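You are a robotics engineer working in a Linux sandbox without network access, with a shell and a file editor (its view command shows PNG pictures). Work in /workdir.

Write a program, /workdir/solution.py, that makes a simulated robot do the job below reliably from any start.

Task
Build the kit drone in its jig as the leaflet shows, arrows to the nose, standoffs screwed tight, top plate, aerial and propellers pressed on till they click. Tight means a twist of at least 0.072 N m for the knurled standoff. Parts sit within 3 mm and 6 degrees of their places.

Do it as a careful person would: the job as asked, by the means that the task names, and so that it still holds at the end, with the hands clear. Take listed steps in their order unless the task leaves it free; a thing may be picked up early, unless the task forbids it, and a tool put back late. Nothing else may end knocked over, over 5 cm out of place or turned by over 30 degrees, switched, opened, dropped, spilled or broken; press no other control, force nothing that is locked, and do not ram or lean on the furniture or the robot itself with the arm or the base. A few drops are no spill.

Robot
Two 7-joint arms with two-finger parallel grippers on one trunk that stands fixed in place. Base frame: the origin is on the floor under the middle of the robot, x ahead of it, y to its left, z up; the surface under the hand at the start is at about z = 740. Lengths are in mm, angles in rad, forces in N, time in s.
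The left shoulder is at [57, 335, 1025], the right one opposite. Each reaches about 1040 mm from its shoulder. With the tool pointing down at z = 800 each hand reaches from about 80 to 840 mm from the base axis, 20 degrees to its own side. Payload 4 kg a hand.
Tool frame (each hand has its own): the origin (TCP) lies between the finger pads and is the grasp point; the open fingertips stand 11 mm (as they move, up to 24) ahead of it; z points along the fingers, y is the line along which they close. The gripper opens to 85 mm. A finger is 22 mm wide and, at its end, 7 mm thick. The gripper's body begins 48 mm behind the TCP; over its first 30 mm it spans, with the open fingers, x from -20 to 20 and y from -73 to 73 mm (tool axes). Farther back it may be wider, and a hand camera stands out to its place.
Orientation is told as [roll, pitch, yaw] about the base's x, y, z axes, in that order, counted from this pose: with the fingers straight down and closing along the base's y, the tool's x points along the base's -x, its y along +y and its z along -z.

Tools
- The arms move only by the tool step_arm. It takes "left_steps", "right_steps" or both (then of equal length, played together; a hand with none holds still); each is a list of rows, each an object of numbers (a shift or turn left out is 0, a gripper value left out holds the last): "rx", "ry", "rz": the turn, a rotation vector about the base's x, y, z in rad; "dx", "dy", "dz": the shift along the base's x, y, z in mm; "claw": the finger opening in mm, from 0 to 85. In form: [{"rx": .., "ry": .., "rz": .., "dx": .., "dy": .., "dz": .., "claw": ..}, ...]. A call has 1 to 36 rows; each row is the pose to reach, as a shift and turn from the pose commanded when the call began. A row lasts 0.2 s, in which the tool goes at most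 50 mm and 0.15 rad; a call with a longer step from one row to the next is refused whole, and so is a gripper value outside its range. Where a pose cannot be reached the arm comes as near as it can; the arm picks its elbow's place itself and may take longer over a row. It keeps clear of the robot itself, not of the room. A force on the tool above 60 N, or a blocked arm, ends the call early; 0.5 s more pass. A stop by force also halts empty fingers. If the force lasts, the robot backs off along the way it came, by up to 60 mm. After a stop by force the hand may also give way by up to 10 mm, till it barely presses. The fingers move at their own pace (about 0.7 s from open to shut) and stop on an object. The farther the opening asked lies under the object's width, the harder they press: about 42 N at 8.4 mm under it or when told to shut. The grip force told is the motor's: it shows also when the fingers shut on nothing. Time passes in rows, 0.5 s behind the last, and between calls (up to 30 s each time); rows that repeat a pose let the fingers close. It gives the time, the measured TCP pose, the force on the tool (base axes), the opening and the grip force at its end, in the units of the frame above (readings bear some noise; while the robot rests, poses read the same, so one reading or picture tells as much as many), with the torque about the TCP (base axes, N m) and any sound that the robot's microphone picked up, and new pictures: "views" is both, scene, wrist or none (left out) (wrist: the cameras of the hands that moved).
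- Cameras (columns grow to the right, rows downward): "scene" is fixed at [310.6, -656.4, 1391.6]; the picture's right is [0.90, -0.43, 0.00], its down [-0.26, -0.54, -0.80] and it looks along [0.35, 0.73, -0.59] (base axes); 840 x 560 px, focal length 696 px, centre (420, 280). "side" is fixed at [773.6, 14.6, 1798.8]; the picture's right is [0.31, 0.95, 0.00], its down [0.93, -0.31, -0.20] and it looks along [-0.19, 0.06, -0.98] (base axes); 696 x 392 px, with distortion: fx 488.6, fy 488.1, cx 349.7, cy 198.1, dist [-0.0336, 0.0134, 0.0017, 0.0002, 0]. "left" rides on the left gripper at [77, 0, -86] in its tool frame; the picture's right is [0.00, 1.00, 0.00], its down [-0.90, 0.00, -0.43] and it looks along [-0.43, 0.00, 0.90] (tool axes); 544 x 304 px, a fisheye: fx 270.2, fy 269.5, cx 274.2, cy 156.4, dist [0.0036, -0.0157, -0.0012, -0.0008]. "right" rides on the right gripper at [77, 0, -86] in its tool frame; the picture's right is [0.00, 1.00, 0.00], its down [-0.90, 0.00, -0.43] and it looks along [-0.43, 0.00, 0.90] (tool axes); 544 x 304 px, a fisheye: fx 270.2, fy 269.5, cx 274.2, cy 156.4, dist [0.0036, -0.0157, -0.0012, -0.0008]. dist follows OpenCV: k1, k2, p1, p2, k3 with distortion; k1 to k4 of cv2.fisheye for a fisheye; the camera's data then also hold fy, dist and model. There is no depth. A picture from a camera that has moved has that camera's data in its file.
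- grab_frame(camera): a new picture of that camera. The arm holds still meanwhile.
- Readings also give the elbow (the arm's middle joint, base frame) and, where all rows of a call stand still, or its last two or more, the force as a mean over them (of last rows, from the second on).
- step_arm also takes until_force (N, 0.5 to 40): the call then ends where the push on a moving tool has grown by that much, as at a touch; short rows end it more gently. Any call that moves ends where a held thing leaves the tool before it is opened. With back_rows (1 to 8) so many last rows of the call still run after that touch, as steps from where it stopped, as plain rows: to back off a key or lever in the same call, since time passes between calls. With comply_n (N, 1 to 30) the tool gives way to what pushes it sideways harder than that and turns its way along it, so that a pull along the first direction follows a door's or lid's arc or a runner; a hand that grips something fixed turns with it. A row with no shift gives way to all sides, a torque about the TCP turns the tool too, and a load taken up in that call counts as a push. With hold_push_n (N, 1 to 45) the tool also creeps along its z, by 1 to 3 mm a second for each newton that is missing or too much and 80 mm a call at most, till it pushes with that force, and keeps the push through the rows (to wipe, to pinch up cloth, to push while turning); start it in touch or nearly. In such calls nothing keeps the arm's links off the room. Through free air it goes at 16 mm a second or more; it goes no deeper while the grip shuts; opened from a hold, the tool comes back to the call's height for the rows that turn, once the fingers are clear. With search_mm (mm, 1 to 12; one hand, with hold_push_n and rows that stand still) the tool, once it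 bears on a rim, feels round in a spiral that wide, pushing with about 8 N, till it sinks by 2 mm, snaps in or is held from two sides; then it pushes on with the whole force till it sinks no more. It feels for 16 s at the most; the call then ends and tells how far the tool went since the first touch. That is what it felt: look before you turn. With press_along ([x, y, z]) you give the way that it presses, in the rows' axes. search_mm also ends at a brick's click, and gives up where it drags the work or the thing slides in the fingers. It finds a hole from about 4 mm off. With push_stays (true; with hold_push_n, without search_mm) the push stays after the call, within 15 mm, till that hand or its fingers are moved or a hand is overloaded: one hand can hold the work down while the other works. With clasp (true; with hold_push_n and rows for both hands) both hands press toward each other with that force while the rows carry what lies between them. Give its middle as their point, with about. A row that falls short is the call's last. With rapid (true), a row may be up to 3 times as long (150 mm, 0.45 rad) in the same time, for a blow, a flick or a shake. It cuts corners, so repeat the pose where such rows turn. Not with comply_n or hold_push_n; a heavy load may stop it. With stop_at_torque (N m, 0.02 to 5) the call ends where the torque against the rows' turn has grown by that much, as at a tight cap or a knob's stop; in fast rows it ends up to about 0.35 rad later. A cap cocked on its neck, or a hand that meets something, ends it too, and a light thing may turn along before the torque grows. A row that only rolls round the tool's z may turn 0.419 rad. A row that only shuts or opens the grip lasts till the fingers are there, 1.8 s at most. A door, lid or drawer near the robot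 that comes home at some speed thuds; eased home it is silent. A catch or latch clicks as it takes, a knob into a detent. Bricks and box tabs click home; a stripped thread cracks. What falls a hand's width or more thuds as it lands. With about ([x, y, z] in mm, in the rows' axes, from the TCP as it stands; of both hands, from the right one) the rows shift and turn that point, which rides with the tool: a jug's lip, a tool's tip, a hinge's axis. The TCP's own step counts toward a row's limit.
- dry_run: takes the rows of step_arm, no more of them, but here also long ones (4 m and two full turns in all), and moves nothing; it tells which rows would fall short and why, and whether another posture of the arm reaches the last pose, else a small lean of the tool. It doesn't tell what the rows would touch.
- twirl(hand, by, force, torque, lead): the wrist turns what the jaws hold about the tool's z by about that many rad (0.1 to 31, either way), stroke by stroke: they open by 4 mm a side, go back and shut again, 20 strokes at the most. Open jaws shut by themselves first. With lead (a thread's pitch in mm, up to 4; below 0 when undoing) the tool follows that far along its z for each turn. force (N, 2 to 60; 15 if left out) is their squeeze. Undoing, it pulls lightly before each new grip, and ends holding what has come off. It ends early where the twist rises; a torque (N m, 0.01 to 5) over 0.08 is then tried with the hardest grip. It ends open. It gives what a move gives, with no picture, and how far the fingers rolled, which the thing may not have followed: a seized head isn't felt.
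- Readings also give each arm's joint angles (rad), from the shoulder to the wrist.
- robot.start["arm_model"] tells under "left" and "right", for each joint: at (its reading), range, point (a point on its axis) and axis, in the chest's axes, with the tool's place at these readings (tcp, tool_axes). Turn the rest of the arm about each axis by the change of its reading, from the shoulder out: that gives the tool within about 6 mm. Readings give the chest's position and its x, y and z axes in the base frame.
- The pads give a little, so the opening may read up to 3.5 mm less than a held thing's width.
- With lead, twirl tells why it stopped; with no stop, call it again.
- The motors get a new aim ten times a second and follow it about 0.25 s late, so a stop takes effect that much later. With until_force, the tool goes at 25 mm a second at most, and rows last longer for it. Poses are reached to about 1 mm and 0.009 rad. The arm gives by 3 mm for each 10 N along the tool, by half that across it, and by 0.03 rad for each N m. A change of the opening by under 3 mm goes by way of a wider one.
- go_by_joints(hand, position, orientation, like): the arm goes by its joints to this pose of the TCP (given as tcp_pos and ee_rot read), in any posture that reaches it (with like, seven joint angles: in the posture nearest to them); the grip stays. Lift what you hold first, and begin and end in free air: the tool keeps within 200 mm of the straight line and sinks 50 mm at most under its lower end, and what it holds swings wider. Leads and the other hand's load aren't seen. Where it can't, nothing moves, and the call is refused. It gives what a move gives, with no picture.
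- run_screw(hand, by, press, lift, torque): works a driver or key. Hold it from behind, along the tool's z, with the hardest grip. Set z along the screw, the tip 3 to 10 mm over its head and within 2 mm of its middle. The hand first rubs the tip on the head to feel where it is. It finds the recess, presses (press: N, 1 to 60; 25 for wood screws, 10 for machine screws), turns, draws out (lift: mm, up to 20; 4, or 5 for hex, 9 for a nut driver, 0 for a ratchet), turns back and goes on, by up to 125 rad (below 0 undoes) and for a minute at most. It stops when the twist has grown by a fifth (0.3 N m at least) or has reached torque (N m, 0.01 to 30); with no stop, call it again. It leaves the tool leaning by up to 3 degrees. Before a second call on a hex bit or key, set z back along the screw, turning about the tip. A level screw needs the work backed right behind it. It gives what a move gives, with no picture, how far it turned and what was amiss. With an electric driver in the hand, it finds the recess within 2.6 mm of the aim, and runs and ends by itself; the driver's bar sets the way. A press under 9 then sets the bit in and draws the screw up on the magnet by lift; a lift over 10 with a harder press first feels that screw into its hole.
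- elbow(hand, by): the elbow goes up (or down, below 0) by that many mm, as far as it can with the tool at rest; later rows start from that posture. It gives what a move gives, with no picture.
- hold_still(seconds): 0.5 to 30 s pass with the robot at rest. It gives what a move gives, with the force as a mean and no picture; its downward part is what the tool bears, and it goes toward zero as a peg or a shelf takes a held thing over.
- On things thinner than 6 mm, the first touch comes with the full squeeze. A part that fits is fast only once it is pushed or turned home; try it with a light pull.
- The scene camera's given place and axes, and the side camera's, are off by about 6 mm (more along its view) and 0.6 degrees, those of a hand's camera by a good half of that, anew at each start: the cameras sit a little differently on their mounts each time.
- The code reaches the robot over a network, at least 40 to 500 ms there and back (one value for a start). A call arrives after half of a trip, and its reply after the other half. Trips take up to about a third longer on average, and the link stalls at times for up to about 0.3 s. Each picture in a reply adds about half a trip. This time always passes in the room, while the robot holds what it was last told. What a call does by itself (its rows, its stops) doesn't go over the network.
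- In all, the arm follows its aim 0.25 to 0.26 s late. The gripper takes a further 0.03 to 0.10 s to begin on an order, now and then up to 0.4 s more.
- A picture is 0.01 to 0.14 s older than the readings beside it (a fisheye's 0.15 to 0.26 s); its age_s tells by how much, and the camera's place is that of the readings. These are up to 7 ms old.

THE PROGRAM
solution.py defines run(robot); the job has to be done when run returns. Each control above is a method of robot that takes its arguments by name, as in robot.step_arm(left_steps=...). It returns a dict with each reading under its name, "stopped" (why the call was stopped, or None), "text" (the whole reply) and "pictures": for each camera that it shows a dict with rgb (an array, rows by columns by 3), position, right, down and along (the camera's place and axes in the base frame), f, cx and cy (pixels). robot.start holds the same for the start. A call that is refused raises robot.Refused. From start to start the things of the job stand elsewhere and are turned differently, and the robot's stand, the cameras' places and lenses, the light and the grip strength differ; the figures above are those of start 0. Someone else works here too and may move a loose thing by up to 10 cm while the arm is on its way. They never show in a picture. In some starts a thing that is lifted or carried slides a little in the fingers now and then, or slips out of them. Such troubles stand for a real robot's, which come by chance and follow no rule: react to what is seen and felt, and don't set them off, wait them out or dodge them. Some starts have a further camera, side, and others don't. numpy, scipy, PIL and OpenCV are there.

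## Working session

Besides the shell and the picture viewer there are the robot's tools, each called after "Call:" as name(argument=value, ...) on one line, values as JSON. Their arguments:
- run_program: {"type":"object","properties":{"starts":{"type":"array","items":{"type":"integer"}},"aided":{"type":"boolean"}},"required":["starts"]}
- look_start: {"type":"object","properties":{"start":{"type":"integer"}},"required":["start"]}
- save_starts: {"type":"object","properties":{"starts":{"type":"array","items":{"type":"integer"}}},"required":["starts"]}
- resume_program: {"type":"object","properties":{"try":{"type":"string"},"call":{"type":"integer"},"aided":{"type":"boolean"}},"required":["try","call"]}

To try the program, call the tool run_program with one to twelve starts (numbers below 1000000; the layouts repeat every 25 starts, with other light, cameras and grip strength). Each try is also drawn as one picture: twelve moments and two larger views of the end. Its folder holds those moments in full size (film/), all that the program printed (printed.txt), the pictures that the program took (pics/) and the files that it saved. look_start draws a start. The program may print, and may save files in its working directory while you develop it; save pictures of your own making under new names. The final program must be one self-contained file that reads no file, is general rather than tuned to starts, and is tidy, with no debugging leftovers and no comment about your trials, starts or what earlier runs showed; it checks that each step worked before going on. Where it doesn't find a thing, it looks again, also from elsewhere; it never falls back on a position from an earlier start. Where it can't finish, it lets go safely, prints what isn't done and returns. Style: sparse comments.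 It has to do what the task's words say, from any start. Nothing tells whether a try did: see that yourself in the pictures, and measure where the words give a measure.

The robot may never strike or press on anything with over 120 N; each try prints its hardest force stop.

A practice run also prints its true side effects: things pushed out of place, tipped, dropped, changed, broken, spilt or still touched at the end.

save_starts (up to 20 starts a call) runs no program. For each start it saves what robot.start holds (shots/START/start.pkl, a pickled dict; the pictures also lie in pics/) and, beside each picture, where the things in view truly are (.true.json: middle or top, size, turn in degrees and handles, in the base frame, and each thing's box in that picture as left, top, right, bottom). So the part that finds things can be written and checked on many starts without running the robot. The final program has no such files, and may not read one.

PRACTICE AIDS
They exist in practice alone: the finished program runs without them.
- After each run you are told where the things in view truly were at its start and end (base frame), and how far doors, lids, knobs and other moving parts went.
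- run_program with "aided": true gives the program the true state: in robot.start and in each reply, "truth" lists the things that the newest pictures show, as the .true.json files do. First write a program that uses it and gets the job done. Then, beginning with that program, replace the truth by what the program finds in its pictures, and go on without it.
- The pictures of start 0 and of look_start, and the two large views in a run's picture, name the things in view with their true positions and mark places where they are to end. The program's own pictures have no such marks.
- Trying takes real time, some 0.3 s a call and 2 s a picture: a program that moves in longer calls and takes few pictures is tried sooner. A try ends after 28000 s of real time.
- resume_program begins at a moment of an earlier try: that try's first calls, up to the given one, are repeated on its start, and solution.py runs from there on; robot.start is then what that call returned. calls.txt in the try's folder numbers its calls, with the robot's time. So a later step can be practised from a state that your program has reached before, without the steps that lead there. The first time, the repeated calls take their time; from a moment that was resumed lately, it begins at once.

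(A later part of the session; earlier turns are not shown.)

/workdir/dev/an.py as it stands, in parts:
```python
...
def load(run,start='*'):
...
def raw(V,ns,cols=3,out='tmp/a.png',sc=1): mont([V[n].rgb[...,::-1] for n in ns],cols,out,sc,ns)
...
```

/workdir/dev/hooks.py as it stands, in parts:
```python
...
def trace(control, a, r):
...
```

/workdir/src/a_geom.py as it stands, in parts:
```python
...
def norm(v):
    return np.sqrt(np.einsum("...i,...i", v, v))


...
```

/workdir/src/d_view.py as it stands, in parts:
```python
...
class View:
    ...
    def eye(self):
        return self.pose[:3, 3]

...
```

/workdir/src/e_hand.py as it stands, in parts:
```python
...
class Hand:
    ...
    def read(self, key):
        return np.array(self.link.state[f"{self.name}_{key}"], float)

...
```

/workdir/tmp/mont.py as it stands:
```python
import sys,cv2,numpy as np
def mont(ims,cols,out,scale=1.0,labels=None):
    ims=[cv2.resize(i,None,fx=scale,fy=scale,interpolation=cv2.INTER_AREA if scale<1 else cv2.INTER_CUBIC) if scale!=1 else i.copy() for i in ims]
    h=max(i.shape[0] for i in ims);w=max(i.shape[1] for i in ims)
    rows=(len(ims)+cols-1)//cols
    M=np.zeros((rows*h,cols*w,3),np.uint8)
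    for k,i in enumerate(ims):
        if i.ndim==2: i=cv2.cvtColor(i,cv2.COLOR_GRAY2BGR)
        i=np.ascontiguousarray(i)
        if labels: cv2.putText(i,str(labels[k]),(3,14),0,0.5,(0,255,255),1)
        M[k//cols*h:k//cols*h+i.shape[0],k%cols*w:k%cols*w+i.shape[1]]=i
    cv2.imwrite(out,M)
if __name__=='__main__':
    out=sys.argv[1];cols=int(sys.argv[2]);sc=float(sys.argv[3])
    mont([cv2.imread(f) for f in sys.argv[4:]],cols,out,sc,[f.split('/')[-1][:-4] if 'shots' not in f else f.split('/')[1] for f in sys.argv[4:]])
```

```bash
cd /workdir; cat > tmp/dr.py <<'E'
import re,glob,numpy as np
np.set_printoptions(suppress=True,precision=2,linewidth=170)
R=[]
for f in sorted(glob.glob('runs/021_start*/trace.txt')):
    if f[-13:-10] in('107','110','116','117'): continue
    seq={'left':[],'right':[]}
    for l in open(f):
        m=re.search(r'^(\d+) t=\S+ (\w+) (\w+) n=(\d+) (\{.*?\})( d=\[(.*?)\])?.* p=(\[.*?\]) r=(\[.*?\]) F=(\[.*?\])',l)
        if not m or m[2]=='hold_still': continue
        ok=m[2]=='step_arm' and 'stopped' not in l and np.linalg.norm(eval(m[10]))<2.5
        seq[m[3]].append((ok,int(m[4]),np.array(m[7].split(),float) if m[7] else None,np.array(eval(m[8])),np.array(eval(m[9])),'until' in m[5],f[-13:-10],int(m[1])))
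    R+=list(seq.values())
import pickle;pickle.dump(R,open('tmp/dr.pkl','wb'))
def cls(s): return 'long' if np.linalg.norm(s[2])>80 or (s[1]>5 and not s[5] and np.linalg.norm(s[2][:2])>10) else 'turn' if s[1]>5 and not s[5] else 'still' if not s[2].any() else 'guard' if s[5] else 'short'
from collections import defaultdict
D=defaultdict(list)
for S in R:
    for a,b,c in zip(S,S[1:],S[2:]):
        if a[0] and b[0] and c[0]: D[cls(b),cls(c)].append((b[3]-a[3]-b[2],c[3]-b[3]-c[2]))
for k,v in sorted(D.items()):
    v=np.array(v)
    if len(v)>20: print(k,len(v),'sd1',v[:,0].std(0),'sd2',v[:,1].std(0),'cov',((v[:,0]-v[:,0].mean(0))*(v[:,1]-v[:,1].mean(0))).mean(0),'mean',v.mean(0).ravel())
for lag in(1,2,3,5,8):
    e=[S[i+lag][3]-S[i][3]-sum(s[2] for s in S[i+1:i+lag+1]) for S in R for i in range(len(S)-lag) if all(s[0] for s in S[i:i+lag+1]) and all(cls(s) in('long','turn') for s in S[i+1:i+lag+1])]
    print(lag,len(e),np.std(e,0))
E
python3 tmp/dr.py
```

```text
('guard', 'long') 150 sd1 [0.58 0.58 0.64] sd2 [1.01 0.78 0.88] cov [-0.2  -0.16 -0.18] mean [ 0.15  0.04  0.17 -0.03  0.04 -0.24]
('guard', 'still') 167 sd1 [0.79 0.75 0.75] sd2 [0.27 0.27 0.33] cov [-0.06 -0.07 -0.09] mean [-0.03  0.09 -0.1   0.   -0.04  0.18]
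('guard', 'turn') 25 sd1 [0.53 0.85 0.8 ] sd2 [0.56 0.79 0.66] cov [-0.14 -0.58 -0.4 ] mean [ 0.2   0.03 -0.49 -0.18  0.26  0.29]
('long', 'guard') 170 sd1 [1.01 0.86 0.92] sd2 [0.78 0.72 0.93] cov [-0.52 -0.39 -0.41] mean [-0.03  0.04 -0.1  -0.14 -0.05 -0.18]
('long', 'long') 377 sd1 [1.22 1.37 1.33] sd2 [1.29 1.37 1.39] cov [-0.64 -0.77 -0.86] mean [-0.03 -0.04 -0.03  0.1  -0.05  0.11]
('long', 'turn') 209 sd1 [1.41 1.17 1.35] sd2 [1.23 1.09 1.26] cov [-1.24 -0.96 -1.33] mean [ 0.14 -0.11  0.17 -0.    0.12 -0.08]
('short', 'guard') 141 sd1 [0.7  0.78 0.81] sd2 [0.76 0.78 0.75] cov [-0.24 -0.35 -0.31] mean [-0.12 -0.05 -0.02 -0.04  0.09 -0.11]
('short', 'long') 39 sd1 [1.02 0.98 0.95] sd2 [1.67 1.41 1.16] cov [-0.46 -0.59 -0.19] mean [-0.41  0.01  0.11 -0.03  0.06  0.02]
('short', 'short') 96 sd1 [0.64 0.7  0.54] sd2 [0.62 0.7  0.7 ] cov [-0.09 -0.17 -0.06] mean [-0.16 -0.12  0.18 -0.02  0.12 -0.19]
('short', 'turn') 368 sd1 [0.54 0.56 0.58] sd2 [0.67 0.7  0.71] cov [-0.17 -0.16 -0.22] mean [-0.04 -0.    0.03  0.14 -0.09  0.02]
('still', 'guard') 159 sd1 [0.26 0.27 0.29] sd2 [0.6  0.6  0.66] cov [-0.04 -0.03 -0.04] mean [ 0.01 -0.04  0.2   0.15  0.04  0.16]
('still', 'short') 78 sd1 [0.27 0.26 0.51] sd2 [0.56 0.61 0.56] cov [ 0.01 -0.02 -0.04] mean [-0.06  0.01 -0.19 -0.1  -0.08  0.04]
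('turn', 'guard') 50 sd1 [0.64 0.85 0.72] sd2 [0.72 0.83 0.67] cov [-0.29 -0.47 -0.19] mean [-0.14 -0.22 -0.15  0.1   0.08 -0.36]
('turn', 'long') 195 sd1 [1.   0.95 1.02] sd2 [1.24 1.12 1.23] cov [-0.11 -0.25 -0.22] mean [ 0.05  0.12 -0.13 -0.03 -0.06 -0.  ]
('turn', 'short') 331 sd1 [0.81 0.8  0.87] sd2 [0.54 0.57 0.59] cov [-0.1  -0.13 -0.12] mean [-0.11  0.24 -0.09 -0.07 -0.1   0.03]
('turn', 'turn') 222 sd1 [0.71 0.62 0.75] sd2 [0.56 0.63 0.68] cov [-0.16 -0.19 -0.2 ] mean [ 0.14 -0.17  0.09 -0.18  0.25 -0.2 ]
1 1648 [1.05 1.04 1.08]
2 1003 [1.22 1.18 1.21]
3 640 [1.34 1.33 1.33]
5 397 [1.31 1.61 1.48]
8 272 [1.33 1.62 1.33]
```

```bash
cd /workdir; cat > dev/sh.sh <<'E'
#!/bin/bash
awk -v a=$2 -v b=$3 '$1 ~ /^[0-9]+$/ {n=$1} n>=a && n<=b' /workdir/runs/$1/trace.txt | grep -vE 'hold_still|grab_frame' | sed -E "s/step_arm //; s/'until_force': /uf/; s/ claw=None//; s/ q=\[[^]]*\]//; s/stopped in row/ST/; s/\(left hand\)|\(right hand\)//; s/the force on the tool changed by as much as was asked; the commanded pose now lies on the row's line, as far along as the tool got/force/; s/ t=[0-9.]+//; s/ \{\}//; s/, /,/g; s/  +/ /g" | cut -c1-${4:-220}
E
chmod +x dev/sh.sh; dev/sh.sh 021_start118 490 506 300; grep -h '^# peck standoff\|^# screw\|^# inspect standoff' runs/021_start{102,106,108,111,112,113,114,118}/trace.txt | awk '/peck/{h=$0} /screw/{s=$3} /inspect/{sub(/.*\] \[/,"",x); print h, "| screw", s, "|", $4,$5,$6,$7,$8,$9}' | sed -E 's/# peck standoff//; s/\[[^]]*\] None//' | cut -c1-110
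```

```text
# hover standoff 0.70 [-0.16 -0.29 0. 0. 0.01 -1.25]
491 right n=11 {uf4} d=[ 0.28 0.37 -50.1 ] p=[437.1,-124.4,783.9] r=[-0.002,-0.002,-2.871] F=[0.6,-0.1,0.6] M=[-0.03,0.02,0.01] o=25.9 g=0.1 
492 right n=2 d=[0. 0. 0.] claw=3.0 p=[437.1,-124.3,783.7] r=[-0.002,-0.002,-2.871] F=[-0.5,0.3,-0.7] M=[0.0,0.03,0.01] o=12.0 g=17.7 
# inhand standoff 0.53 [-0.19 0.51 0. -0.14 -0.06 -5.13] 494
495 right n=5 {uf15} d=[ 0. 0. 25.] p=[437.3,-125.2,808.8] r=[-0.002,0.0,-2.871] F=[0.0,-0.4,-1.7] M=[-0.04,-0.09,0.02] o=12.0 g=16.7 
496 right n=12 d=[208.86 76.33 7.53] p=[646.3,-49.3,815.9] r=[0.004,-0.009,-2.917] F=[0.2,-0.4,-2.2] M=[-0.04,-0.1,0.0] o=12.0 g=17.6 
# inhand standoff 0.40 [ 1.95 0.85 -0. -0.37 7.3 2.09] 498
499 right n=3 {uf6} d=[-0.4 0.69 -8.48] p=[645.7,-48.3,808.6] r=[0.003,0.0,-2.924] F=[0.6,0.0,-1.1] M=[-0.08,0.08,0.0] o=12.0 g=17.1 
500 right n=15 {uf6} d=[ 0.09 -0.13 -17.28] p=[645.7,-47.5,799.7] r=[0.002,0.002,-2.924] F=[0.7,-0.4,0.6] M=[0.02,-0.05,-0.02] o=12.0 g=17.1 ST 12 : force
# peck standoff [0 0] [-0.17 1.05 5.94] [ 0.7 -0.4 0.6] None
501 right n=2 d=[0. 0. 0.] claw=26.0 p=[644.5,-47.1,799.6] r=[0.002,0.002,-2.924] F=[-0.2,0.2,0.4] M=[0.01,-0.01,-0.01] o=26.1 g=0.0 
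502 right n=4 d=[ 0.04 0.03 35. ] p=[645.6,-48.1,835.1] r=[0.002,0.003,-2.923] F=[-0.6,0.0,-0.6] M=[0.0,0.03,-0.03] o=26.1 g=0.1 
503 right n=23 d=[-0.72 -0.45 -7.6 ] claw=22.0 p=[644.2,-47.5,826.5] r=[-0.005,0.0,-0.049] F=[-0.1,0.2,-0.1] M=[-0.02,0.01,0.02] o=22.1 g=0.1 
504 right n=6 {uf4} d=[ 0.79 -1.19 -29.23] p=[646.3,-49.5,797.0] r=[0.003,0.005,-0.049] F=[0.1,-0.3,-0.2] M=[0.01,0.01,-0.02] o=22.1 g=0.0 
505 right n=14 {'stop_at_torque': 0.04} d=[0. 0. 0.] claw=8.5 p=[646.3,-49.4,797.0] r=[-0.002,0.005,-0.782] F=[0.5,-0.6,-0.5] M=[0.02,0.02,0.03] o=12.1 g=6.0 ST 4 : the torque grew by the amount asked; the commanded pose is now the measured one
506 twirl right n=0 {'by': 10,'force': 20,'torque': 0.11,'lead': 0.8} p=[645.6,-49.3,795.9] r=[-0.003,-0.005,-1.821] F=[-0.6,-0.4,0.3] M=[0.0,0.0,0.01] o=18.6 g=0.1 fingers rolled: 0.855 | strokes: 2 | stopped: the twist at the wrist rose to the torque asked for
# screw 0 the twist at the wrist rose to the torque asked for
 [0 0] [0.55 0.4  4.97]  | screw 7 | 0.63 [-0.13 -0.08 1.22 -0. 0.
 [0 0] [0.19 0.2  4.45]  | screw 7 | 0.63 [ 0.03 -0.09 1.24 -0.01
 [0 0] [-0.29  0.47  4.88]  | screw 7 | 0.70 [-0.08 0.14 0.26 -0. -0.
 [0 0] [ 0.4  -0.44  4.76]  | screw 7 | 0.76 [-0.24 0.08 0.27 -0. 0.
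 [0 0] [-0.2  -0.28  4.77]  | screw 7 | 0.65 [-0.09 -0.02 0.75 0. 0.
 [0 0] [ 0.24 -0.26  4.77]  | screw 7 | 0.68 [-0.64 -0.22 0.12 0. 0.01
 [0 0] [ 0.09 -0.56  4.66]  | screw 7 | 0.64 [ 0.3 0.03 0.46 0.
 [0 0] [-0.1  -0.24  4.89]  | screw 7 | 0.75 [-0.38 0.4 0.54 -0. 0.
 [0 0] [-0.64  0.02  4.85]  | screw 7 | 0.61 [-0.17 -0.02 0.67 -0. -0.
 [0 0] [0.46 0.16 4.47]  | screw 7 | 0.66 [-0.2 -0.03 0.8 0. 0.
 [0 0] [0.18 0.15 4.76]  | screw 7 | 0.70 [-0.13 -0.05 0.58 0.01 0.
 [0 0] [0.76 0.63 4.46]  | screw 7 | 0.61 [ 0.42 0.22 0.38 -0.
 [0 0] [ 0.08 -0.02  4.45]  | screw 7 | 0.68 [-0.25 0.12 0.4 0. 0.01
 [0 0] [ 0.58 -0.27  4.75]  | screw 7 | 0.68 [-0.12 0.04 0.39 -0. 0.
 [0 0] [-0.19 -0.52  4.77]  | screw 7 | 0.72 [-0.3 0.07 -0.27 0.01 0.
 [0 0] [-0.22 -0.28  4.67]  | screw 7 | 0.70 [-0.12 0.29 0.36 0.01 0.01
 [0 0] [ 0.17 -0.16  4.68]  | screw 7 | 0.59 [-0.4 -0.04 0.88 -0.01 -0.
 [0 0] [-0.61  0.26  4.75]  | screw 7 | 0.64 [-0.39 -0.25 0.17 0. -0.01
 [0 0] [-0.05  0.08  4.66]  | screw 7 | 0.71 [-0.26 0.23 0.51 0. 0.
 [0 0] [-0.56 -0.34  4.76]  | screw 7 | 0.66 [-0.58 0.11 0.03 0.01 0.
 [0 0] [0.03 0.25 4.58]  | screw 7 | 0.70 [-0.41 0.38 0.19 -0. -0.
 [0 0] [0.43 0.35 4.27]  | screw 7 | 0.74 [ 0.55 -0.17 0.53 -0.
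 [0 0] [0.45 0.31 4.75]  | screw 7 | 0.76 [-0.01 0.45 0.99 0. 0.01
 [0 0] [-0.99 -0.4   4.36]  | screw 7 | 0.76 [-0.68 0.29 0.34 0. 0.
 [0 0] [-0.54 -0.02  4.57]  | screw 7 | 0.63 [-0.05 -0.2 1.36 0. 0.01
 [0 0] [-0.53 -0.43  4.65]  | screw 7 | 0.69 [-0.66 -0.2 0.1 0.01 -0.
 [0 0] [ 0.54 -0.01  4.56]  | screw 7 | 0.68 [-0.51 0.23 0.08 -0. -0.01
 [0 0] [ 0.47 -0.15  4.65]  | screw 7 | 0.72 [-0.61 0.4 0.16 -0. -0.01
 [0 0] [0.27 0.53 4.58]  | screw 7 | 0.65 [-0.4 0.05 0.67 -0.01 -0.
 [0 0] [-0.23  0.32  4.67]  | screw 7 | 0.62 [0.82 0.16 1.19 0. 0.01
 [0 0] [ 0.29 -0.14  4.72]  | screw 7 | 0.60 [-0.5 -0.12 0.58 -0. -0.
 [0 0] [-0.17  1.05  5.94]  | screw 0 | 0.68 [ 0.71 -0.1 -0. 0.
 [0 0] [ 0.25 -0.43  4.67]  | screw 7 | 0.68 [-0.03 0.08 0.4 0. 0.01
```

```bash
cd /workdir; dev/sh.sh 021_start118 376 440 200 | grep -v " n=13 \| n=1 d=.*claw=19" | awk '/stop_at_torque/{c++; if(c>1 && c<7) next} {print}'
```

```text
376 right n=2 d=[0. 0. 0.] claw=3.0 p=[764.4,-199.5,776.6] r=[-0.005,-0.148,-0.292] F=[0.1,-0.6,0.2] M=[0.0,-0.02,-0.01] o=12.2 g=16.7 
# inhand standoff 0.57 [-0.53 0.65 0. -0.05 0.1 4.73] 378
379 right n=5 {uf15} d=[ 0. 0. 25.] p=[764.3,-199.0,801.2] r=[-0.005,-0.148,-0.292] F=[-0.8,0.7,-0.3] M=[-0.01,-0.01,0.03] o=12.2 g=16.5 
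380 right n=12 d=[-122.2 151.3 15.73] p=[640.9,-48.4,816.3] r=[0.005,-0.154,-0.169] F=[0.9,-0.3,0.0] M=[-0.06,0.04,-0.03] o=12.2 g=16.5 
# inhand standoff 0.33 [-0.42 0.18 0. 0.04 0.64 -3.46] 382
383 right n=3 {uf6} d=[ 1.36 0.13 -8.12] p=[642.7,-47.9,808.7] r=[0.0,-0.145,-0.178] F=[0.5,-0.2,-0.4] M=[-0.06,0.02,-0.01] o=12.2 g=16.3 
384 right n=15 {uf6} d=[ -0.15 -0.18 -16.91] p=[642.7,-48.4,799.3] r=[0.002,-0.145,-0.178] F=[0.1,0.0,-0.5] M=[-0.03,0.0,-0.01] o=12.2 g=16.7 ST 13 : force
# peck standoff [0 0] [ 0.29 -0.14 4.72] [ 0.1 0. -0.5] None
385 right n=2 d=[0. 0. 0.] claw=26.0 p=[642.7,-48.4,799.3] r=[0.002,-0.145,-0.178] F=[-0.5,-0.2,-0.1] M=[0.0,-0.01,-0.03] o=25.9 g=0.0 
386 right n=4 d=[-5.05 0.89 34.62] p=[638.2,-46.7,834.9] r=[0.002,-0.145,-0.169] F=[0.5,0.7,0.8] M=[-0.01,0.01,0.03] o=25.9 g=0.1 
387 right n=4 d=[ 7.22 -1.71 -7.09] claw=22.0 p=[645.2,-49.1,826.1] r=[-0.004,0.002,-0.051] F=[0.0,-0.1,-0.2] M=[-0.01,0.0,0.0] o=22.0 g=0.1 
388 right n=6 {uf4} d=[ -0.08 0.16 -29.5 ] p=[645.3,-48.3,798.1] r=[-0.004,0.002,-0.051] F=[-0.6,0.4,0.6] M=[-0.03,-0.03,-0.02] o=22.0 g=0.0 
389 right n=14 {'stop_at_torque': 0.04} d=[ 0. -0. 0.] claw=8.5 p=[644.5,-48.9,797.1] r=[0.0,0.0,0.967] F=[0.1,0.1,-0.7] M=[0.01,0.08,0.02] o=11.9 g=6.9 
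407 right n=14 {'stop_at_torque': 0.04} d=[0. 0. 0.] claw=8.5 p=[645.3,-48.8,797.0] r=[0.012,-0.017,0.962] F=[-0.1,-2.5,-0.4] M=[-0.05,-0.03,0.0] o=11.9 g=5.5 
410 right n=14 {'stop_at_torque': 0.04} d=[0. 0. 0.] claw=8.5 p=[644.8,-48.4,797.8] r=[-0.001,0.028,-1.299] F=[1.0,1.0,0.5] M=[-0.01,-0.02,0.01] o=12.3 g=7.3 ST 5 : the torque grew by the amount asked
411 twirl right n=0 {'by': 10,'force': 20,'torque': 0.11,'lead': 0.8} p=[643.9,-50.4,797.6] r=[0.012,-0.022,1.128] F=[0.8,-0.1,0.4] M=[-0.03,-0.01,0.01] o=18.7 g=0.0 fingers rolled: 10.001 | strokes: 
# screw 7 None
412 right n=3 d=[ 0. 0. 35.] p=[643.4,-51.2,831.8] r=[0.012,-0.022,1.128] F=[-0.1,-0.2,0.1] M=[0.0,0.01,-0.02] o=19.0 g=0.1 
413 right n=2 d=[ 1.4 2.15 21.78] claw=85.0 p=[646.0,-48.6,853.4] r=[0.001,0.0,0.956] F=[-0.8,-0.6,0.5] M=[0.02,-0.05,-0.01] o=85.4 g=0.1 
416 right n=12 d=[-0.47 -0.05 0.25] claw=85.0 p=[644.7,-48.6,853.9] r=[0.004,0.0,2.555] F=[0.2,0.7,0.2] M=[0.0,0.02,-0.02] o=85.4 g=0.1 
# inspect standoff 0.60 [-0.5 -0.12 0.58 -0. -0. -0. ]
# plan standoff right 0.00 0.00 w=12
419 right n=9 d=[-0.22 -0.22 0.6 ] claw=85.0 p=[644.9,-48.4,854.6] r=[-0.002,-0.004,-2.532] F=[0.0,-0.2,-0.4] M=[0.05,0.01,0.01] o=85.4 g=0.0 
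422 right n=12 d=[-0.34 -0.38 -0.08] claw=85.0 p=[644.4,-48.6,854.7] r=[0.0,0.004,2.143] F=[0.2,0.3,0.1] M=[-0.01,0.0,0.0] o=85.4 g=0.0 
# spot standoff True 0.70 [644.33 -49.37 758.4 ] yaw=2.7 tilt=0.0 [-0.01 -0.07 0. ]
# plan standoff right 0.01 0.00 w=12
425 right n=3 d=[ 0.09 -0.3 -9.82] claw=26.0 p=[643.9,-49.7,845.2] r=[0.0,0.002,2.438] F=[0.1,0.0,0.1] M=[0.01,0.02,-0.04] o=26.4 g=0.0 
# hover standoff 0.65 [ 0.08 -0.01 -0. 0. -0. 2.2 ]
428 right n=11 {uf4} d=[ 0.34 0.44 -50.19] p=[644.7,-48.8,794.5] r=[0.0,0.002,2.436] F=[-0.1,-0.1,-0.1] M=[0.04,-0.01,-0.03] o=26.4 g=0.1 
429 right n=2 d=[0. 0. 0.] claw=3.0 p=[644.6,-48.8,794.5] r=[0.0,0.002,2.436] F=[0.7,-0.7,-0.2] M=[0.03,-0.01,-0.05] o=11.8 g=16.0 
# inhand standoff 0.38 [ 0.33 0.12 0. 0.09 0.89 -2.59] 431
432 right n=5 {uf15} d=[ 0. 0. 25.] p=[645.2,-50.0,820.6] r=[0.0,0.004,2.436] F=[0.2,0.9,-1.5] M=[0.02,-0.04,-0.03] o=11.8 g=16.1 
433 right n=4 d=[ 0.13 0.64 -3.45] p=[645.7,-47.7,816.3] r=[0.0,-0.003,2.578] F=[0.2,-0.2,-2.1] M=[0.01,-0.06,0.01] o=11.7 g=16.0 
# inhand standoff 0.45 [ 2.62 0.63 0. -0.14 8.98 2.79] 435
436 right n=3 {uf6} d=[-0.26 -0.39 -8.88] p=[645.1,-48.8,808.2] r=[0.003,-0.005,2.576] F=[-0.2,-0.4,-1.7] M=[0.01,0.05,-0.02] o=11.7 g=15.9 
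437 right n=15 {uf6} d=[ -0.03 0.02 -16.89] p=[644.0,-49.0,800.6] r=[0.0,-0.002,2.576] F=[-0.7,-0.1,-1.3] M=[0.0,-0.01,0.02] o=11.7 g=15.3 ST 12 : force
# peck standoff [0 0] [-1.01 -0.27 6.67] [-0.7 -0.1 -1.3] None
438 right n=1 d=[-0.02 0.01 7.03] p=[644.3,-49.2,808.6] r=[-0.002,0.002,2.574] F=[0.7,0.0,-1.5] M=[-0.03,-0.07,-0.01] o=11.7 g=16.0 
439 right n=1 {uf6} d=[ 0.22 0.14 -0.3 ] p=[644.5,-49.2,808.2] r=[0.0,-0.002,2.576] F=[0.4,-0.7,-1.2] M=[-0.07,0.04,-0.06] o=11.7 g=15.7 
440 right n=15 {uf6} d=[ 0.15 0.14 -16.87] p=[645.0,-48.4,800.7] r=[-0.002,-0.002,2.576] F=[0.3,-0.4,-1.3] M=[-0.03,-0.03,0.02] o=11.7 g=16.2 ST 11 : force
# peck standoff [0 0] [-0.01 0.33 6.77] [ 0.3 -0.4 -1.3] None
```

```bash
cd /workdir; grep '^#' runs/021_start114/trace.txt | grep -v "stock\|peck.*arm\|standoff\|screw" | awk '/CHECKPOINT 11/{p=1} p' | cut -c1-125 | awk '!/^# plan/ || ++n%2==0' | head -90
```

```text
# CHECKPOINT 11 call 791 t 1732.0
# spot camera True 0.48 [ 808.01 -189.59  745.26] yaw=89.6 tilt=11.6 [ 1.96 -0.58 -2.37]
# spot camera True 0.48 [ 808.17 -189.67  744.75] yaw=89.8 tilt=11.6 [ 0.16 -0.08 -0.5 ]
# hover camera 0.26 [ 0.86  0.44 -0.    0.01 -0.   -0.93]
# SETBACK a finger met something beside the camera
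# spot camera True 0.46 [ 808.91 -189.72  745.84] yaw=88.4 tilt=11.6 [ 0.74 -0.05  1.09]
# spot camera True 0.43 [ 809.81 -187.86  744.28] yaw=89.9 tilt=11.6 [ 0.9   1.85 -1.56]
# spot camera False 0.00 [ 808.91 -189.72  745.84] yaw=88.4 tilt=11.6 [0. 0. 0.]
# SETBACK the camera was not where it had been
# plan camera left 2.95 0.54 w=19
# spot camera True 0.81 [896.08 265.2  740.  ] yaw=-31.5 tilt=0.0 [-4.98  0.48  4.89]
# hover camera 0.15 [-2.01 -2.91  0.    0.    0.   15.78]
# SETBACK the camera has moved
# plan camera left 2.25 0.54 w=19
# spot camera True 0.80 [898.94 276.   740.  ] yaw=-23.4 tilt=0.0 [ 2.84 10.84  0.12]
# hover camera 0.69 [-0.04  0.17 -0.   -0.    0.    0.94]
# SETBACK a finger met something beside the camera
# plan camera left 1.92 0.54 w=19
# spot camera True 0.86 [898.93 275.99 739.95] yaw=-23.4 tilt=0.0 [-0.04  0.02  0.07]
# hover camera 0.77 [ 0.25 -0.43 -0.01 -0.01 -0.01  0.47]
# inhand camera 0.64 [-0.78  0.11  0.    0.    2.12 -0.29] 904
# inhand camera 0.57 [-0.58  0.12  0.   -0.01  0.33 -0.05] 908
# peck camera [0 0] [ 1.24 -0.66  8.91] [-0.9  0.5  0.1] None
# peck camera [0 0] [ 0.84 -0.06 -0.09] [-1.3  0.3  4.1] None
# inspect camera 0.49 [ 0.25  0.35 -0.19 -0.   -0.    0.14]
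# CHECKPOINT 12 call 922 t 2027.7
# plan top plate left 0.66 0.54 w=52
# spot top plate True 0.67 [694.47 -19.68 742.18] yaw=-91.5 tilt=0.1 [-38.06  34.19  -9.62]
# hover top plate 0.47 [-0.09 -0.56 -0.01 -0.04 -0.03  0.08]
# SETBACK a finger met something beside the top plate
# plan top plate left 0.50 0.18 w=52
# spot top plate True 0.71 [694.63 -19.99 742.42] yaw=-91.2 tilt=0.2 [ 0.17 -0.32  0.23]
# hover top plate 0.56 [-0.08 -0.06  0.02 -0.04 -0.07  0.2 ]
# SETBACK a finger met something beside the top plate
# plan top plate right 0.59 0.18 w=28
# spot top plate True 0.75 [694.83 -20.22 742.03] yaw=-91.6 tilt=3.9 [ 0.22 -0.23 -0.41]
# hover top plate 0.63 [-0.02  0.08  0.01 -0.06 -0.03 -0.27]
# SETBACK a finger met something beside the top plate
# plan top plate right 0.53 0.18 w=28
# spot top plate True 0.77 [694.75 -20.2  742.21] yaw=-91.4 tilt=3.7 [ 0.33 -0.16  0.31]
# hover top plate 0.55 [ 0.15  0.25 -0.01 -0.02 -0.06 -0.18]
# SETBACK a finger met something beside the top plate
# plan top plate left 0.68 0.36 w=28
# spot top plate True 0.77 [694.68 -19.96 742.07] yaw=-91.1 tilt=0.3 [ 0.27  0.07 -0.03]
# hover top plate 0.59 [-0.03  0.05  0.   -0.05 -0.04 -0.3 ]
# inhand top plate 0.59 [0.53 0.3  0.   0.37 1.69 1.37] 985
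# inhand top plate 0.57 [ 0.49  0.24 -0.    0.34  1.32  1.36] 989
# peck top plate [0 0] [ 0.29 -0.14  1.62] [-0.4 -0.1  1.4] None
# inspect top plate 0.80 [-0.55  0.64  0.42 -0.02  0.   -1.04]
# CHECKPOINT 13 call 1002 t 2173.8
# plan aerial right 0.23 0.00 w=15.6
# spot aerial True 0.77 [ 720.97 -214.16  747.57] yaw=5.7 tilt=0.0 [ 0.01 -0.18  0.01]
# hover aerial 0.61 [-0.14  0.06  0.   -0.02 -0.01 -4.88]
# inhand aerial 0.61 [ 0.53 -0.31  0.    0.32  0.23 -2.32] 1016
# inhand aerial 0.51 [ 0.19 -0.2   0.    0.06  0.06 -4.25] 1020
# peck aerial [0 0] [ 0.37 -0.47  8.71] [ 0.  -0.6 -0.4] None
# peck aerial [0 0] [-0.53  0.03  4.31] [ 0.3 -0.2 -1.7] None
# inspect aerial 0.71 [-0.55  0.08 -0.35  0.02 -0.02  0.  ]
# CHECKPOINT 14 call 1038 t 2230.7
# motor [-0.77 -0.21  0.64 -0.03  0.02  1.04]
# plan orange propeller right 2.58 0.94 w=13.7
# spot orange propeller True 0.76 [ 515.19 -219.29  755.76] yaw=90.3 tilt=0.0 [-1.19  2.96 11.86]
# hover orange propeller 0.70 [-0.13 -0.04  0.01  0.01 -0.01  0.1 ]
# inhand orange propeller 0.75 [-0.43  0.04 -0.   -0.01 -0.28 -0.38] 1059
# inhand orange propeller 0.70 [-0.54  0.04  0.   -0.03 -0.16 -0.42] 1063
# peck orange propeller [0 0] [-0.79 -1.26  0.06] [ 0.5 -0.6  0.2] None
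# inspect orange propeller 0.65 [-1.08 -1.46  0.91  0.   -0.   -1.09]
# plan orange propeller left 0.02 0.00 w=13.7
# spot orange propeller True 0.64 [481.56 100.27 776.04] yaw=123.9 tilt=0.0 [-0.03 -0.11 -0.34]
# hover orange propeller 0.82 [ 0.28  0.01 -0.   -0.   -0.01 -0.08]
# inhand orange propeller 0.74 [-0.16  0.19  0.    0.14 -0.03 -0.25] 1093
# inhand orange propeller 0.71 [ 0.45  0.24 -0.01  0.14  5.26  0.53] 1097
# peck orange propeller [0 0] [ 0.13 -0.64  0.87] [-0.4 -0.4 -1.2] None
# inspect orange propeller 0.64 [-0.55 -0.32  1.12  0.01  0.   -1.52]
# plan orange propeller left 0.54 0.50 w=13.7
# spot orange propeller True 0.64 [482.37 101.29 776.28] yaw=123.5 tilt=0.0 [ 0.24 -0.24 -0.31]
# hover orange propeller 0.76 [-0.36 -0.21 -0.01  0.01  0.01 -0.18]
# inhand orange propeller 0.72 [-0.04  0.19 -0.01  0.1   0.1   0.09] 1126
# inhand orange propeller 0.66 [ 0.5   0.2  -0.01  0.05  6.14  1.42] 1130
# peck orange propeller [0 0] [ 0.22 -0.6   5.61] [ 2.3 -3.6 -2.8] None
# inspect orange propeller 0.64 [-0.58 -0.81  0.45 -0.   -0.   -1.4 ]
# plan orange propeller left 0.53 0.50 w=13.7
# spot orange propeller True 0.64 [482.29 101.34 776.69] yaw=123.6 tilt=0.0 [0.19 0.3  0.78]
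# hover orange propeller 0.79 [-0.17  0.07 -0.    0.   -0.    0.04]
# inhand orange propeller 0.74 [ 0.4   0.08  0.   -0.    0.21 -0.33] 1160
# inhand orange propeller 0.69 [-0.29  0.06 -0.    0.01 -5.56  1.18] 1164
# peck orange propeller [0 0] [ 0.52 -0.28  1.02] [-1.4  0.1  0.6] None
# inspect orange propeller 0.57 [-0.52 -0.24  0.68  0.02  0.   -1.63]
# plan orange propeller left 0.56 0.50 w=13.7
# spot orange propeller True 0.65 [482.23 101.46 776.55] yaw=123.4 tilt=0.0 [ 0.07 -0.15  0.4 ]
```

```bash
cd /workdir; grep -B2 "SETBACK a finger" runs/021_start114/trace.txt | grep -v '^#' | grep -v '^--' | sed -E "s/step_arm //; s/'until_force': /uf/; s/ claw=None//; s/: the force on.*//" | cut -c1-270; grep -B3 "SETBACK the fingers did not" runs/021_start11{0,7}/trace.txt -h | sed -E "s/step_arm //; s/'until_force': /uf/; s/ claw=None//; s/: the force on.*//" | cut -c1-290 | head -9
```

```text
806 t=1771.9 right n=10 {uf4} d=[ -3.96   1.36 -48.43] p=[801.2, -182.2, 804.2] r=[-0.183, -0.619, 0.092] F=[-0.6, -0.1, -0.6] M=[0.0, 0.01, 0.0] o=41.2 g=0.0 q=[0.351, 0.988, 0.058, 1.288, 0.747, 0.401, 2.215] stopped in row 7 (right hand)
889 t=1960.0 left n=10 {uf4} d=[  3.43  -3.24 -47.51] p=[893.3, 279.1, 797.6] r=[-0.005, 0.45, 2.73] F=[-0.2, -0.7, 1.1] M=[-0.04, 0.01, 0.01] o=33.2 g=0.0 q=[0.096, 1.286, 0.456, 0.529, -0.712, 0.998, 0.646] stopped in row 7 (left hand)
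932 t=2047.6 left n=10 {uf4} d=[  0.47  -1.63 -46.88] p=[694.0, -22.0, 776.2] r=[0.003, 0.15, 3.115] F=[0.0, 0.7, 0.5] M=[-0.05, 0.01, 0.0] o=66.5 g=0.1 q=[0.599, 1.173, 0.202, 0.745, -0.133, 1.1, -0.452] stopped in row 10 (left hand)
944 t=2067.4 left n=11 {uf4} d=[ -0.04   0.12 -50.39] p=[694.6, -21.7, 776.3] r=[-0.002, -0.152, -0.021] F=[-0.8, 0.5, 1.6] M=[-0.06, 0.0, -0.02] o=66.1 g=0.0 q=[0.443, 1.196, -0.305, 0.73, 0.4, 1.124, 2.468] stopped in row 11 (left hand)
957 t=2096.6 right n=10 {uf4} d=[  0.87  -1.03 -45.4 ] p=[694.6, -23.0, 787.5] r=[0.002, 0.153, -1.597] F=[-0.6, 0.6, 0.2] M=[0.0, 0.01, 0.04] o=42.3 g=0.0 q=[0.483, 1.166, 0.312, 0.742, -0.456, 1.223, 1.328] stopped in row 9 (right hand)
969 t=2118.3 right n=11 {uf4} d=[  0.05   0.22 -50.19] p=[694.1, -21.3, 779.5] r=[-0.009, -0.154, 1.55] F=[-0.3, 0.2, -0.1] M=[0.01, 0.0, 0.02] o=41.8 g=0.0 q=[0.646, 1.248, 0.869, 0.773, -0.988, 1.347, -1.63] stopped in row 11 (right hand)
# hover bottom plate 0.55 [-0.28  0.16 -0.07 -0.09  0.04 -0.01]
109 t=244.7 right n=26 {uf4} d=[116.75  18.57 -52.98] p=[697.7, -16.8, 810.7] r=[-0.105, -0.41, 1.07] F=[-0.3, 0.2, -0.3] M=[0.0, 0.0, 0.04] o=27.9 g=0.0 q=[3.061, -1.131, 2.19, 1.286, 0.995, 0.759, -3.063] right hand out of reach, approached as far as the arm can: row 9 (row 9: joint 1, 7
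110 t=246.1 right n=2 {} d=[0. 0. 0.] claw=5.0 p=[697.6, -16.9, 810.5] r=[-0.099, -0.418, 1.067] F=[0.1, 0.4, 0.3] M=[0.01, -0.03, -0.02] o=4.3 g=0.0 
# SETBACK the fingers did not close well on the bottom plate
--
# hover bottom plate 0.58 [ 0.02  0.01  0.    0.01 -0.01  0.03]
108 t=213.5 right n=17 {uf4} d=[ 42.57   4.92 -68.27] p=[725.9, -87.1, 831.1] r=[0.164, 0.112, -1.836] F=[0.3, 0.9, -0.6] M=[0.04, 0.0, 0.02] o=28.3 g=0.0 q=[3.063, -1.361, 1.677, 0.965, 1.443, 1.435, 0.412] right hand out of reach, approached as far as the arm can: row 4 (row 4: joint 1 a
109 t=214.9 right n=2 {} d=[0. 0. 0.] claw=5.0 p=[726.3, -87.1, 830.3] r=[0.155, 0.115, -1.836] F=[-0.1, -0.7, 0.6] M=[0.01, 0.01, 0.0] o=4.3 g=0.1 
# SETBACK the fingers did not close well on the bottom plate
```

```bash
cd /workdir; dev/sh.sh 021_start114 1063 1078 200; dev/sh.sh 021_start114 1094 1095 200; grep "stock camera\|stock top" runs/021_start114/trace.txt; cat > tmp/v.py <<'E'
exec(open('/workdir/dev/an.py').read())
V=load(21,114)
ns=sorted(V)
def before(n,k=1): return [m for m in ns if m<=n][-k:]
raw(V,before(806,3)[::2]+before(889,3)[::2]+before(932,3)[::2],2)
E
python3 tmp/v.py
```

```text
# inhand orange propeller 0.70 [-0.54 0.04 0. -0.03 -0.16 -0.42] 1063
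1064 right n=3 {uf4} d=[-1.74 -1.19 -9.35] p=[480.7,101.1,814.1] r=[0.0,0.009,2.184] F=[1.2,0.1,-0.2] M=[0.0,0.02,-0.04] o=14.1 g=29.9 
1065 right n=15 {uf4} d=[ 1.14 0.03 -16.83] p=[482.1,99.9,800.2] r=[0.003,0.002,2.182] F=[0.5,-0.6,0.2] M=[0.0,-0.04,0.01] o=14.1 g=30.0 ST 15 : force
# peck orange propeller [0 0] [-0.79 -1.26 0.06] [ 0.5 -0.6 0.2] None
1066 right n=1 d=[ 0. 0. -3.] p=[482.5,100.1,800.1] r=[0.001,0.0,2.183] F=[-0.8,-0.2,4.6] M=[0.01,-0.01,0.0] o=14.1 g=29.7 
1067 right n=1 d=[-0.82 -0.63 -3. ] p=[482.5,100.2,800.1] r=[0.0,0.002,2.182] F=[-1.7,-2.6,9.7] M=[-0.07,0.05,0.03] o=14.1 g=29.6 
1068 right n=1 d=[-1.33 -1.51 -3. ] p=[482.5,100.1,800.1] r=[-0.002,0.002,2.182] F=[-0.1,-2.3,12.9] M=[-0.09,0.1,0.03] o=14.1 g=29.6 
1069 right n=1 d=[-0.85 -1.32 -3. ] p=[482.4,100.1,800.1] r=[-0.005,0.0,2.182] F=[-0.2,0.4,16.4] M=[-0.11,0.1,-0.11] o=14.1 g=30.3 
1070 right n=1 d=[-0.72 -0.63 -3. ] p=[482.4,100.0,800.1] r=[-0.009,-0.004,2.183] F=[-0.4,1.8,22.7] M=[-0.12,0.15,-0.08] o=14.1 g=29.7 
1071 right n=1 d=[ 0. 0. 13.62] p=[480.9,98.7,800.3] r=[-0.01,0.0,2.185] F=[5.3,5.3,2.2] M=[0.1,-0.13,0.01] o=14.1 g=29.7 
1072 right n=2 d=[0. 0. 0.] claw=27.7 p=[480.7,98.9,800.1] r=[-0.01,0.0,2.185] F=[-0.4,-0.3,0.3] M=[-0.01,-0.01,-0.01] o=27.9 g=0.1 
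1073 right n=4 d=[-0.09 0.12 35. ] p=[479.7,96.2,833.8] r=[0.0,0.0,2.185] F=[0.0,0.0,-0.3] M=[0.03,0.03,0.0] o=27.9 g=0.1 
1074 right n=14 d=[-179.13 -567.3 125.98] p=[296.1,-467.0,960.6] r=[0.005,-0.003,0.857] F=[0.1,1.0,0.2] M=[0.0,-0.02,-0.02] o=27.9 g=0.0 
1075 left n=10 d=[ 180.78 -371.16 -97.69] claw=85.0 p=[479.8,102.4,859.9] r=[0.002,0.0,-3.073] F=[-1.1,0.2,-0.3] M=[0.0,-0.02,-0.04] o=85.0 g=0.0 
1078 left n=12 d=[ 2.73 -1.18 0.53] claw=85.0 p=[483.1,100.7,861.4] r=[0.0,0.002,-1.475] F=[-1.2,0.4,-1.1] M=[0.0,0.01,-0.01] o=85.0 g=0.0 
1094 left n=5 {uf15} d=[ 0. 0. 25.] p=[479.3,100.1,827.4] r=[-0.002,0.002,-0.98] F=[-0.5,0.6,-1.6] M=[0.04,0.05,-0.02] o=14.0 g=30.1 
1095 left n=3 d=[ 1.98 1.45 -1.94] p=[483.6,102.7,824.2] r=[0.0,-0.002,-0.958] F=[0.3,-0.5,-0.1] M=[-0.04,-0.02,-0.04] o=14.0 g=29.8 
# stock top plate 0.77 [732.6  -54.03 751.82] yaw=-87.1 tilt=0.0
# stock camera 0.52 [ 806.05 -189.    747.62] yaw=82.5 tilt=11.6
# stock top plate 0.81 [732.53 -53.87 751.8 ] yaw=-87.2 tilt=0.0
# stock camera 0.52 [901.06 264.72 735.11] yaw=-29.4 tilt=0.0
```

View /workdir/tmp/a.png

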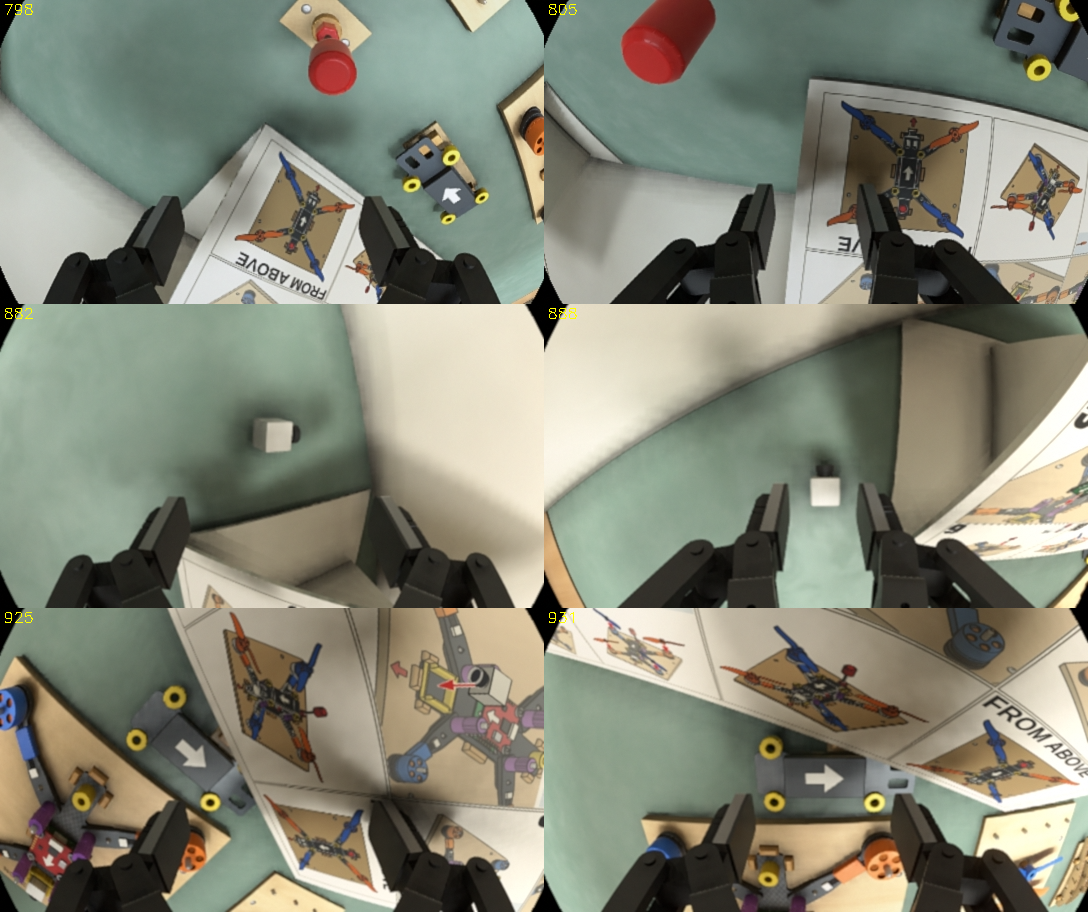

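```bash
cd /workdir; ls runs/021_start114/film | head -20 | tr '\n' ' '; cat > tmp/v.py <<'E'
exec(open('/workdir/dev/an.py').read())
V=load(21,114)
ns=[n for n in sorted(V) if 805<n<925]
print(ns)
sel=[n for n in ns if V[n].eye[0]>600]
raw(V,sel[::1][:24],4,sc=.55)
fs=sorted(glob.glob('runs/021_start114/film/*'))
mont([cv2.imread(f) for f in (fs[0],fs[11])],2,'tmp/b.png',.75,[0,1])
E
python3 tmp/v.py
```

```text
00_0s.png 01_57s.png 02_117s.png 03_261s.png 04_405s.png 05_625s.png 06_898s.png 07_1108s.png 08_1373s.png 09_1792s.png 10_2207s.png 11_2676s.png [811, 814, 817, 820, 823, 827, 831, 834, 837, 840, 843, 846, 850, 854, 857, 860, 863, 866, 869, 873, 876, 879, 882, 885, 888, 894, 897, 900, 904, 908, 919, 922]
```

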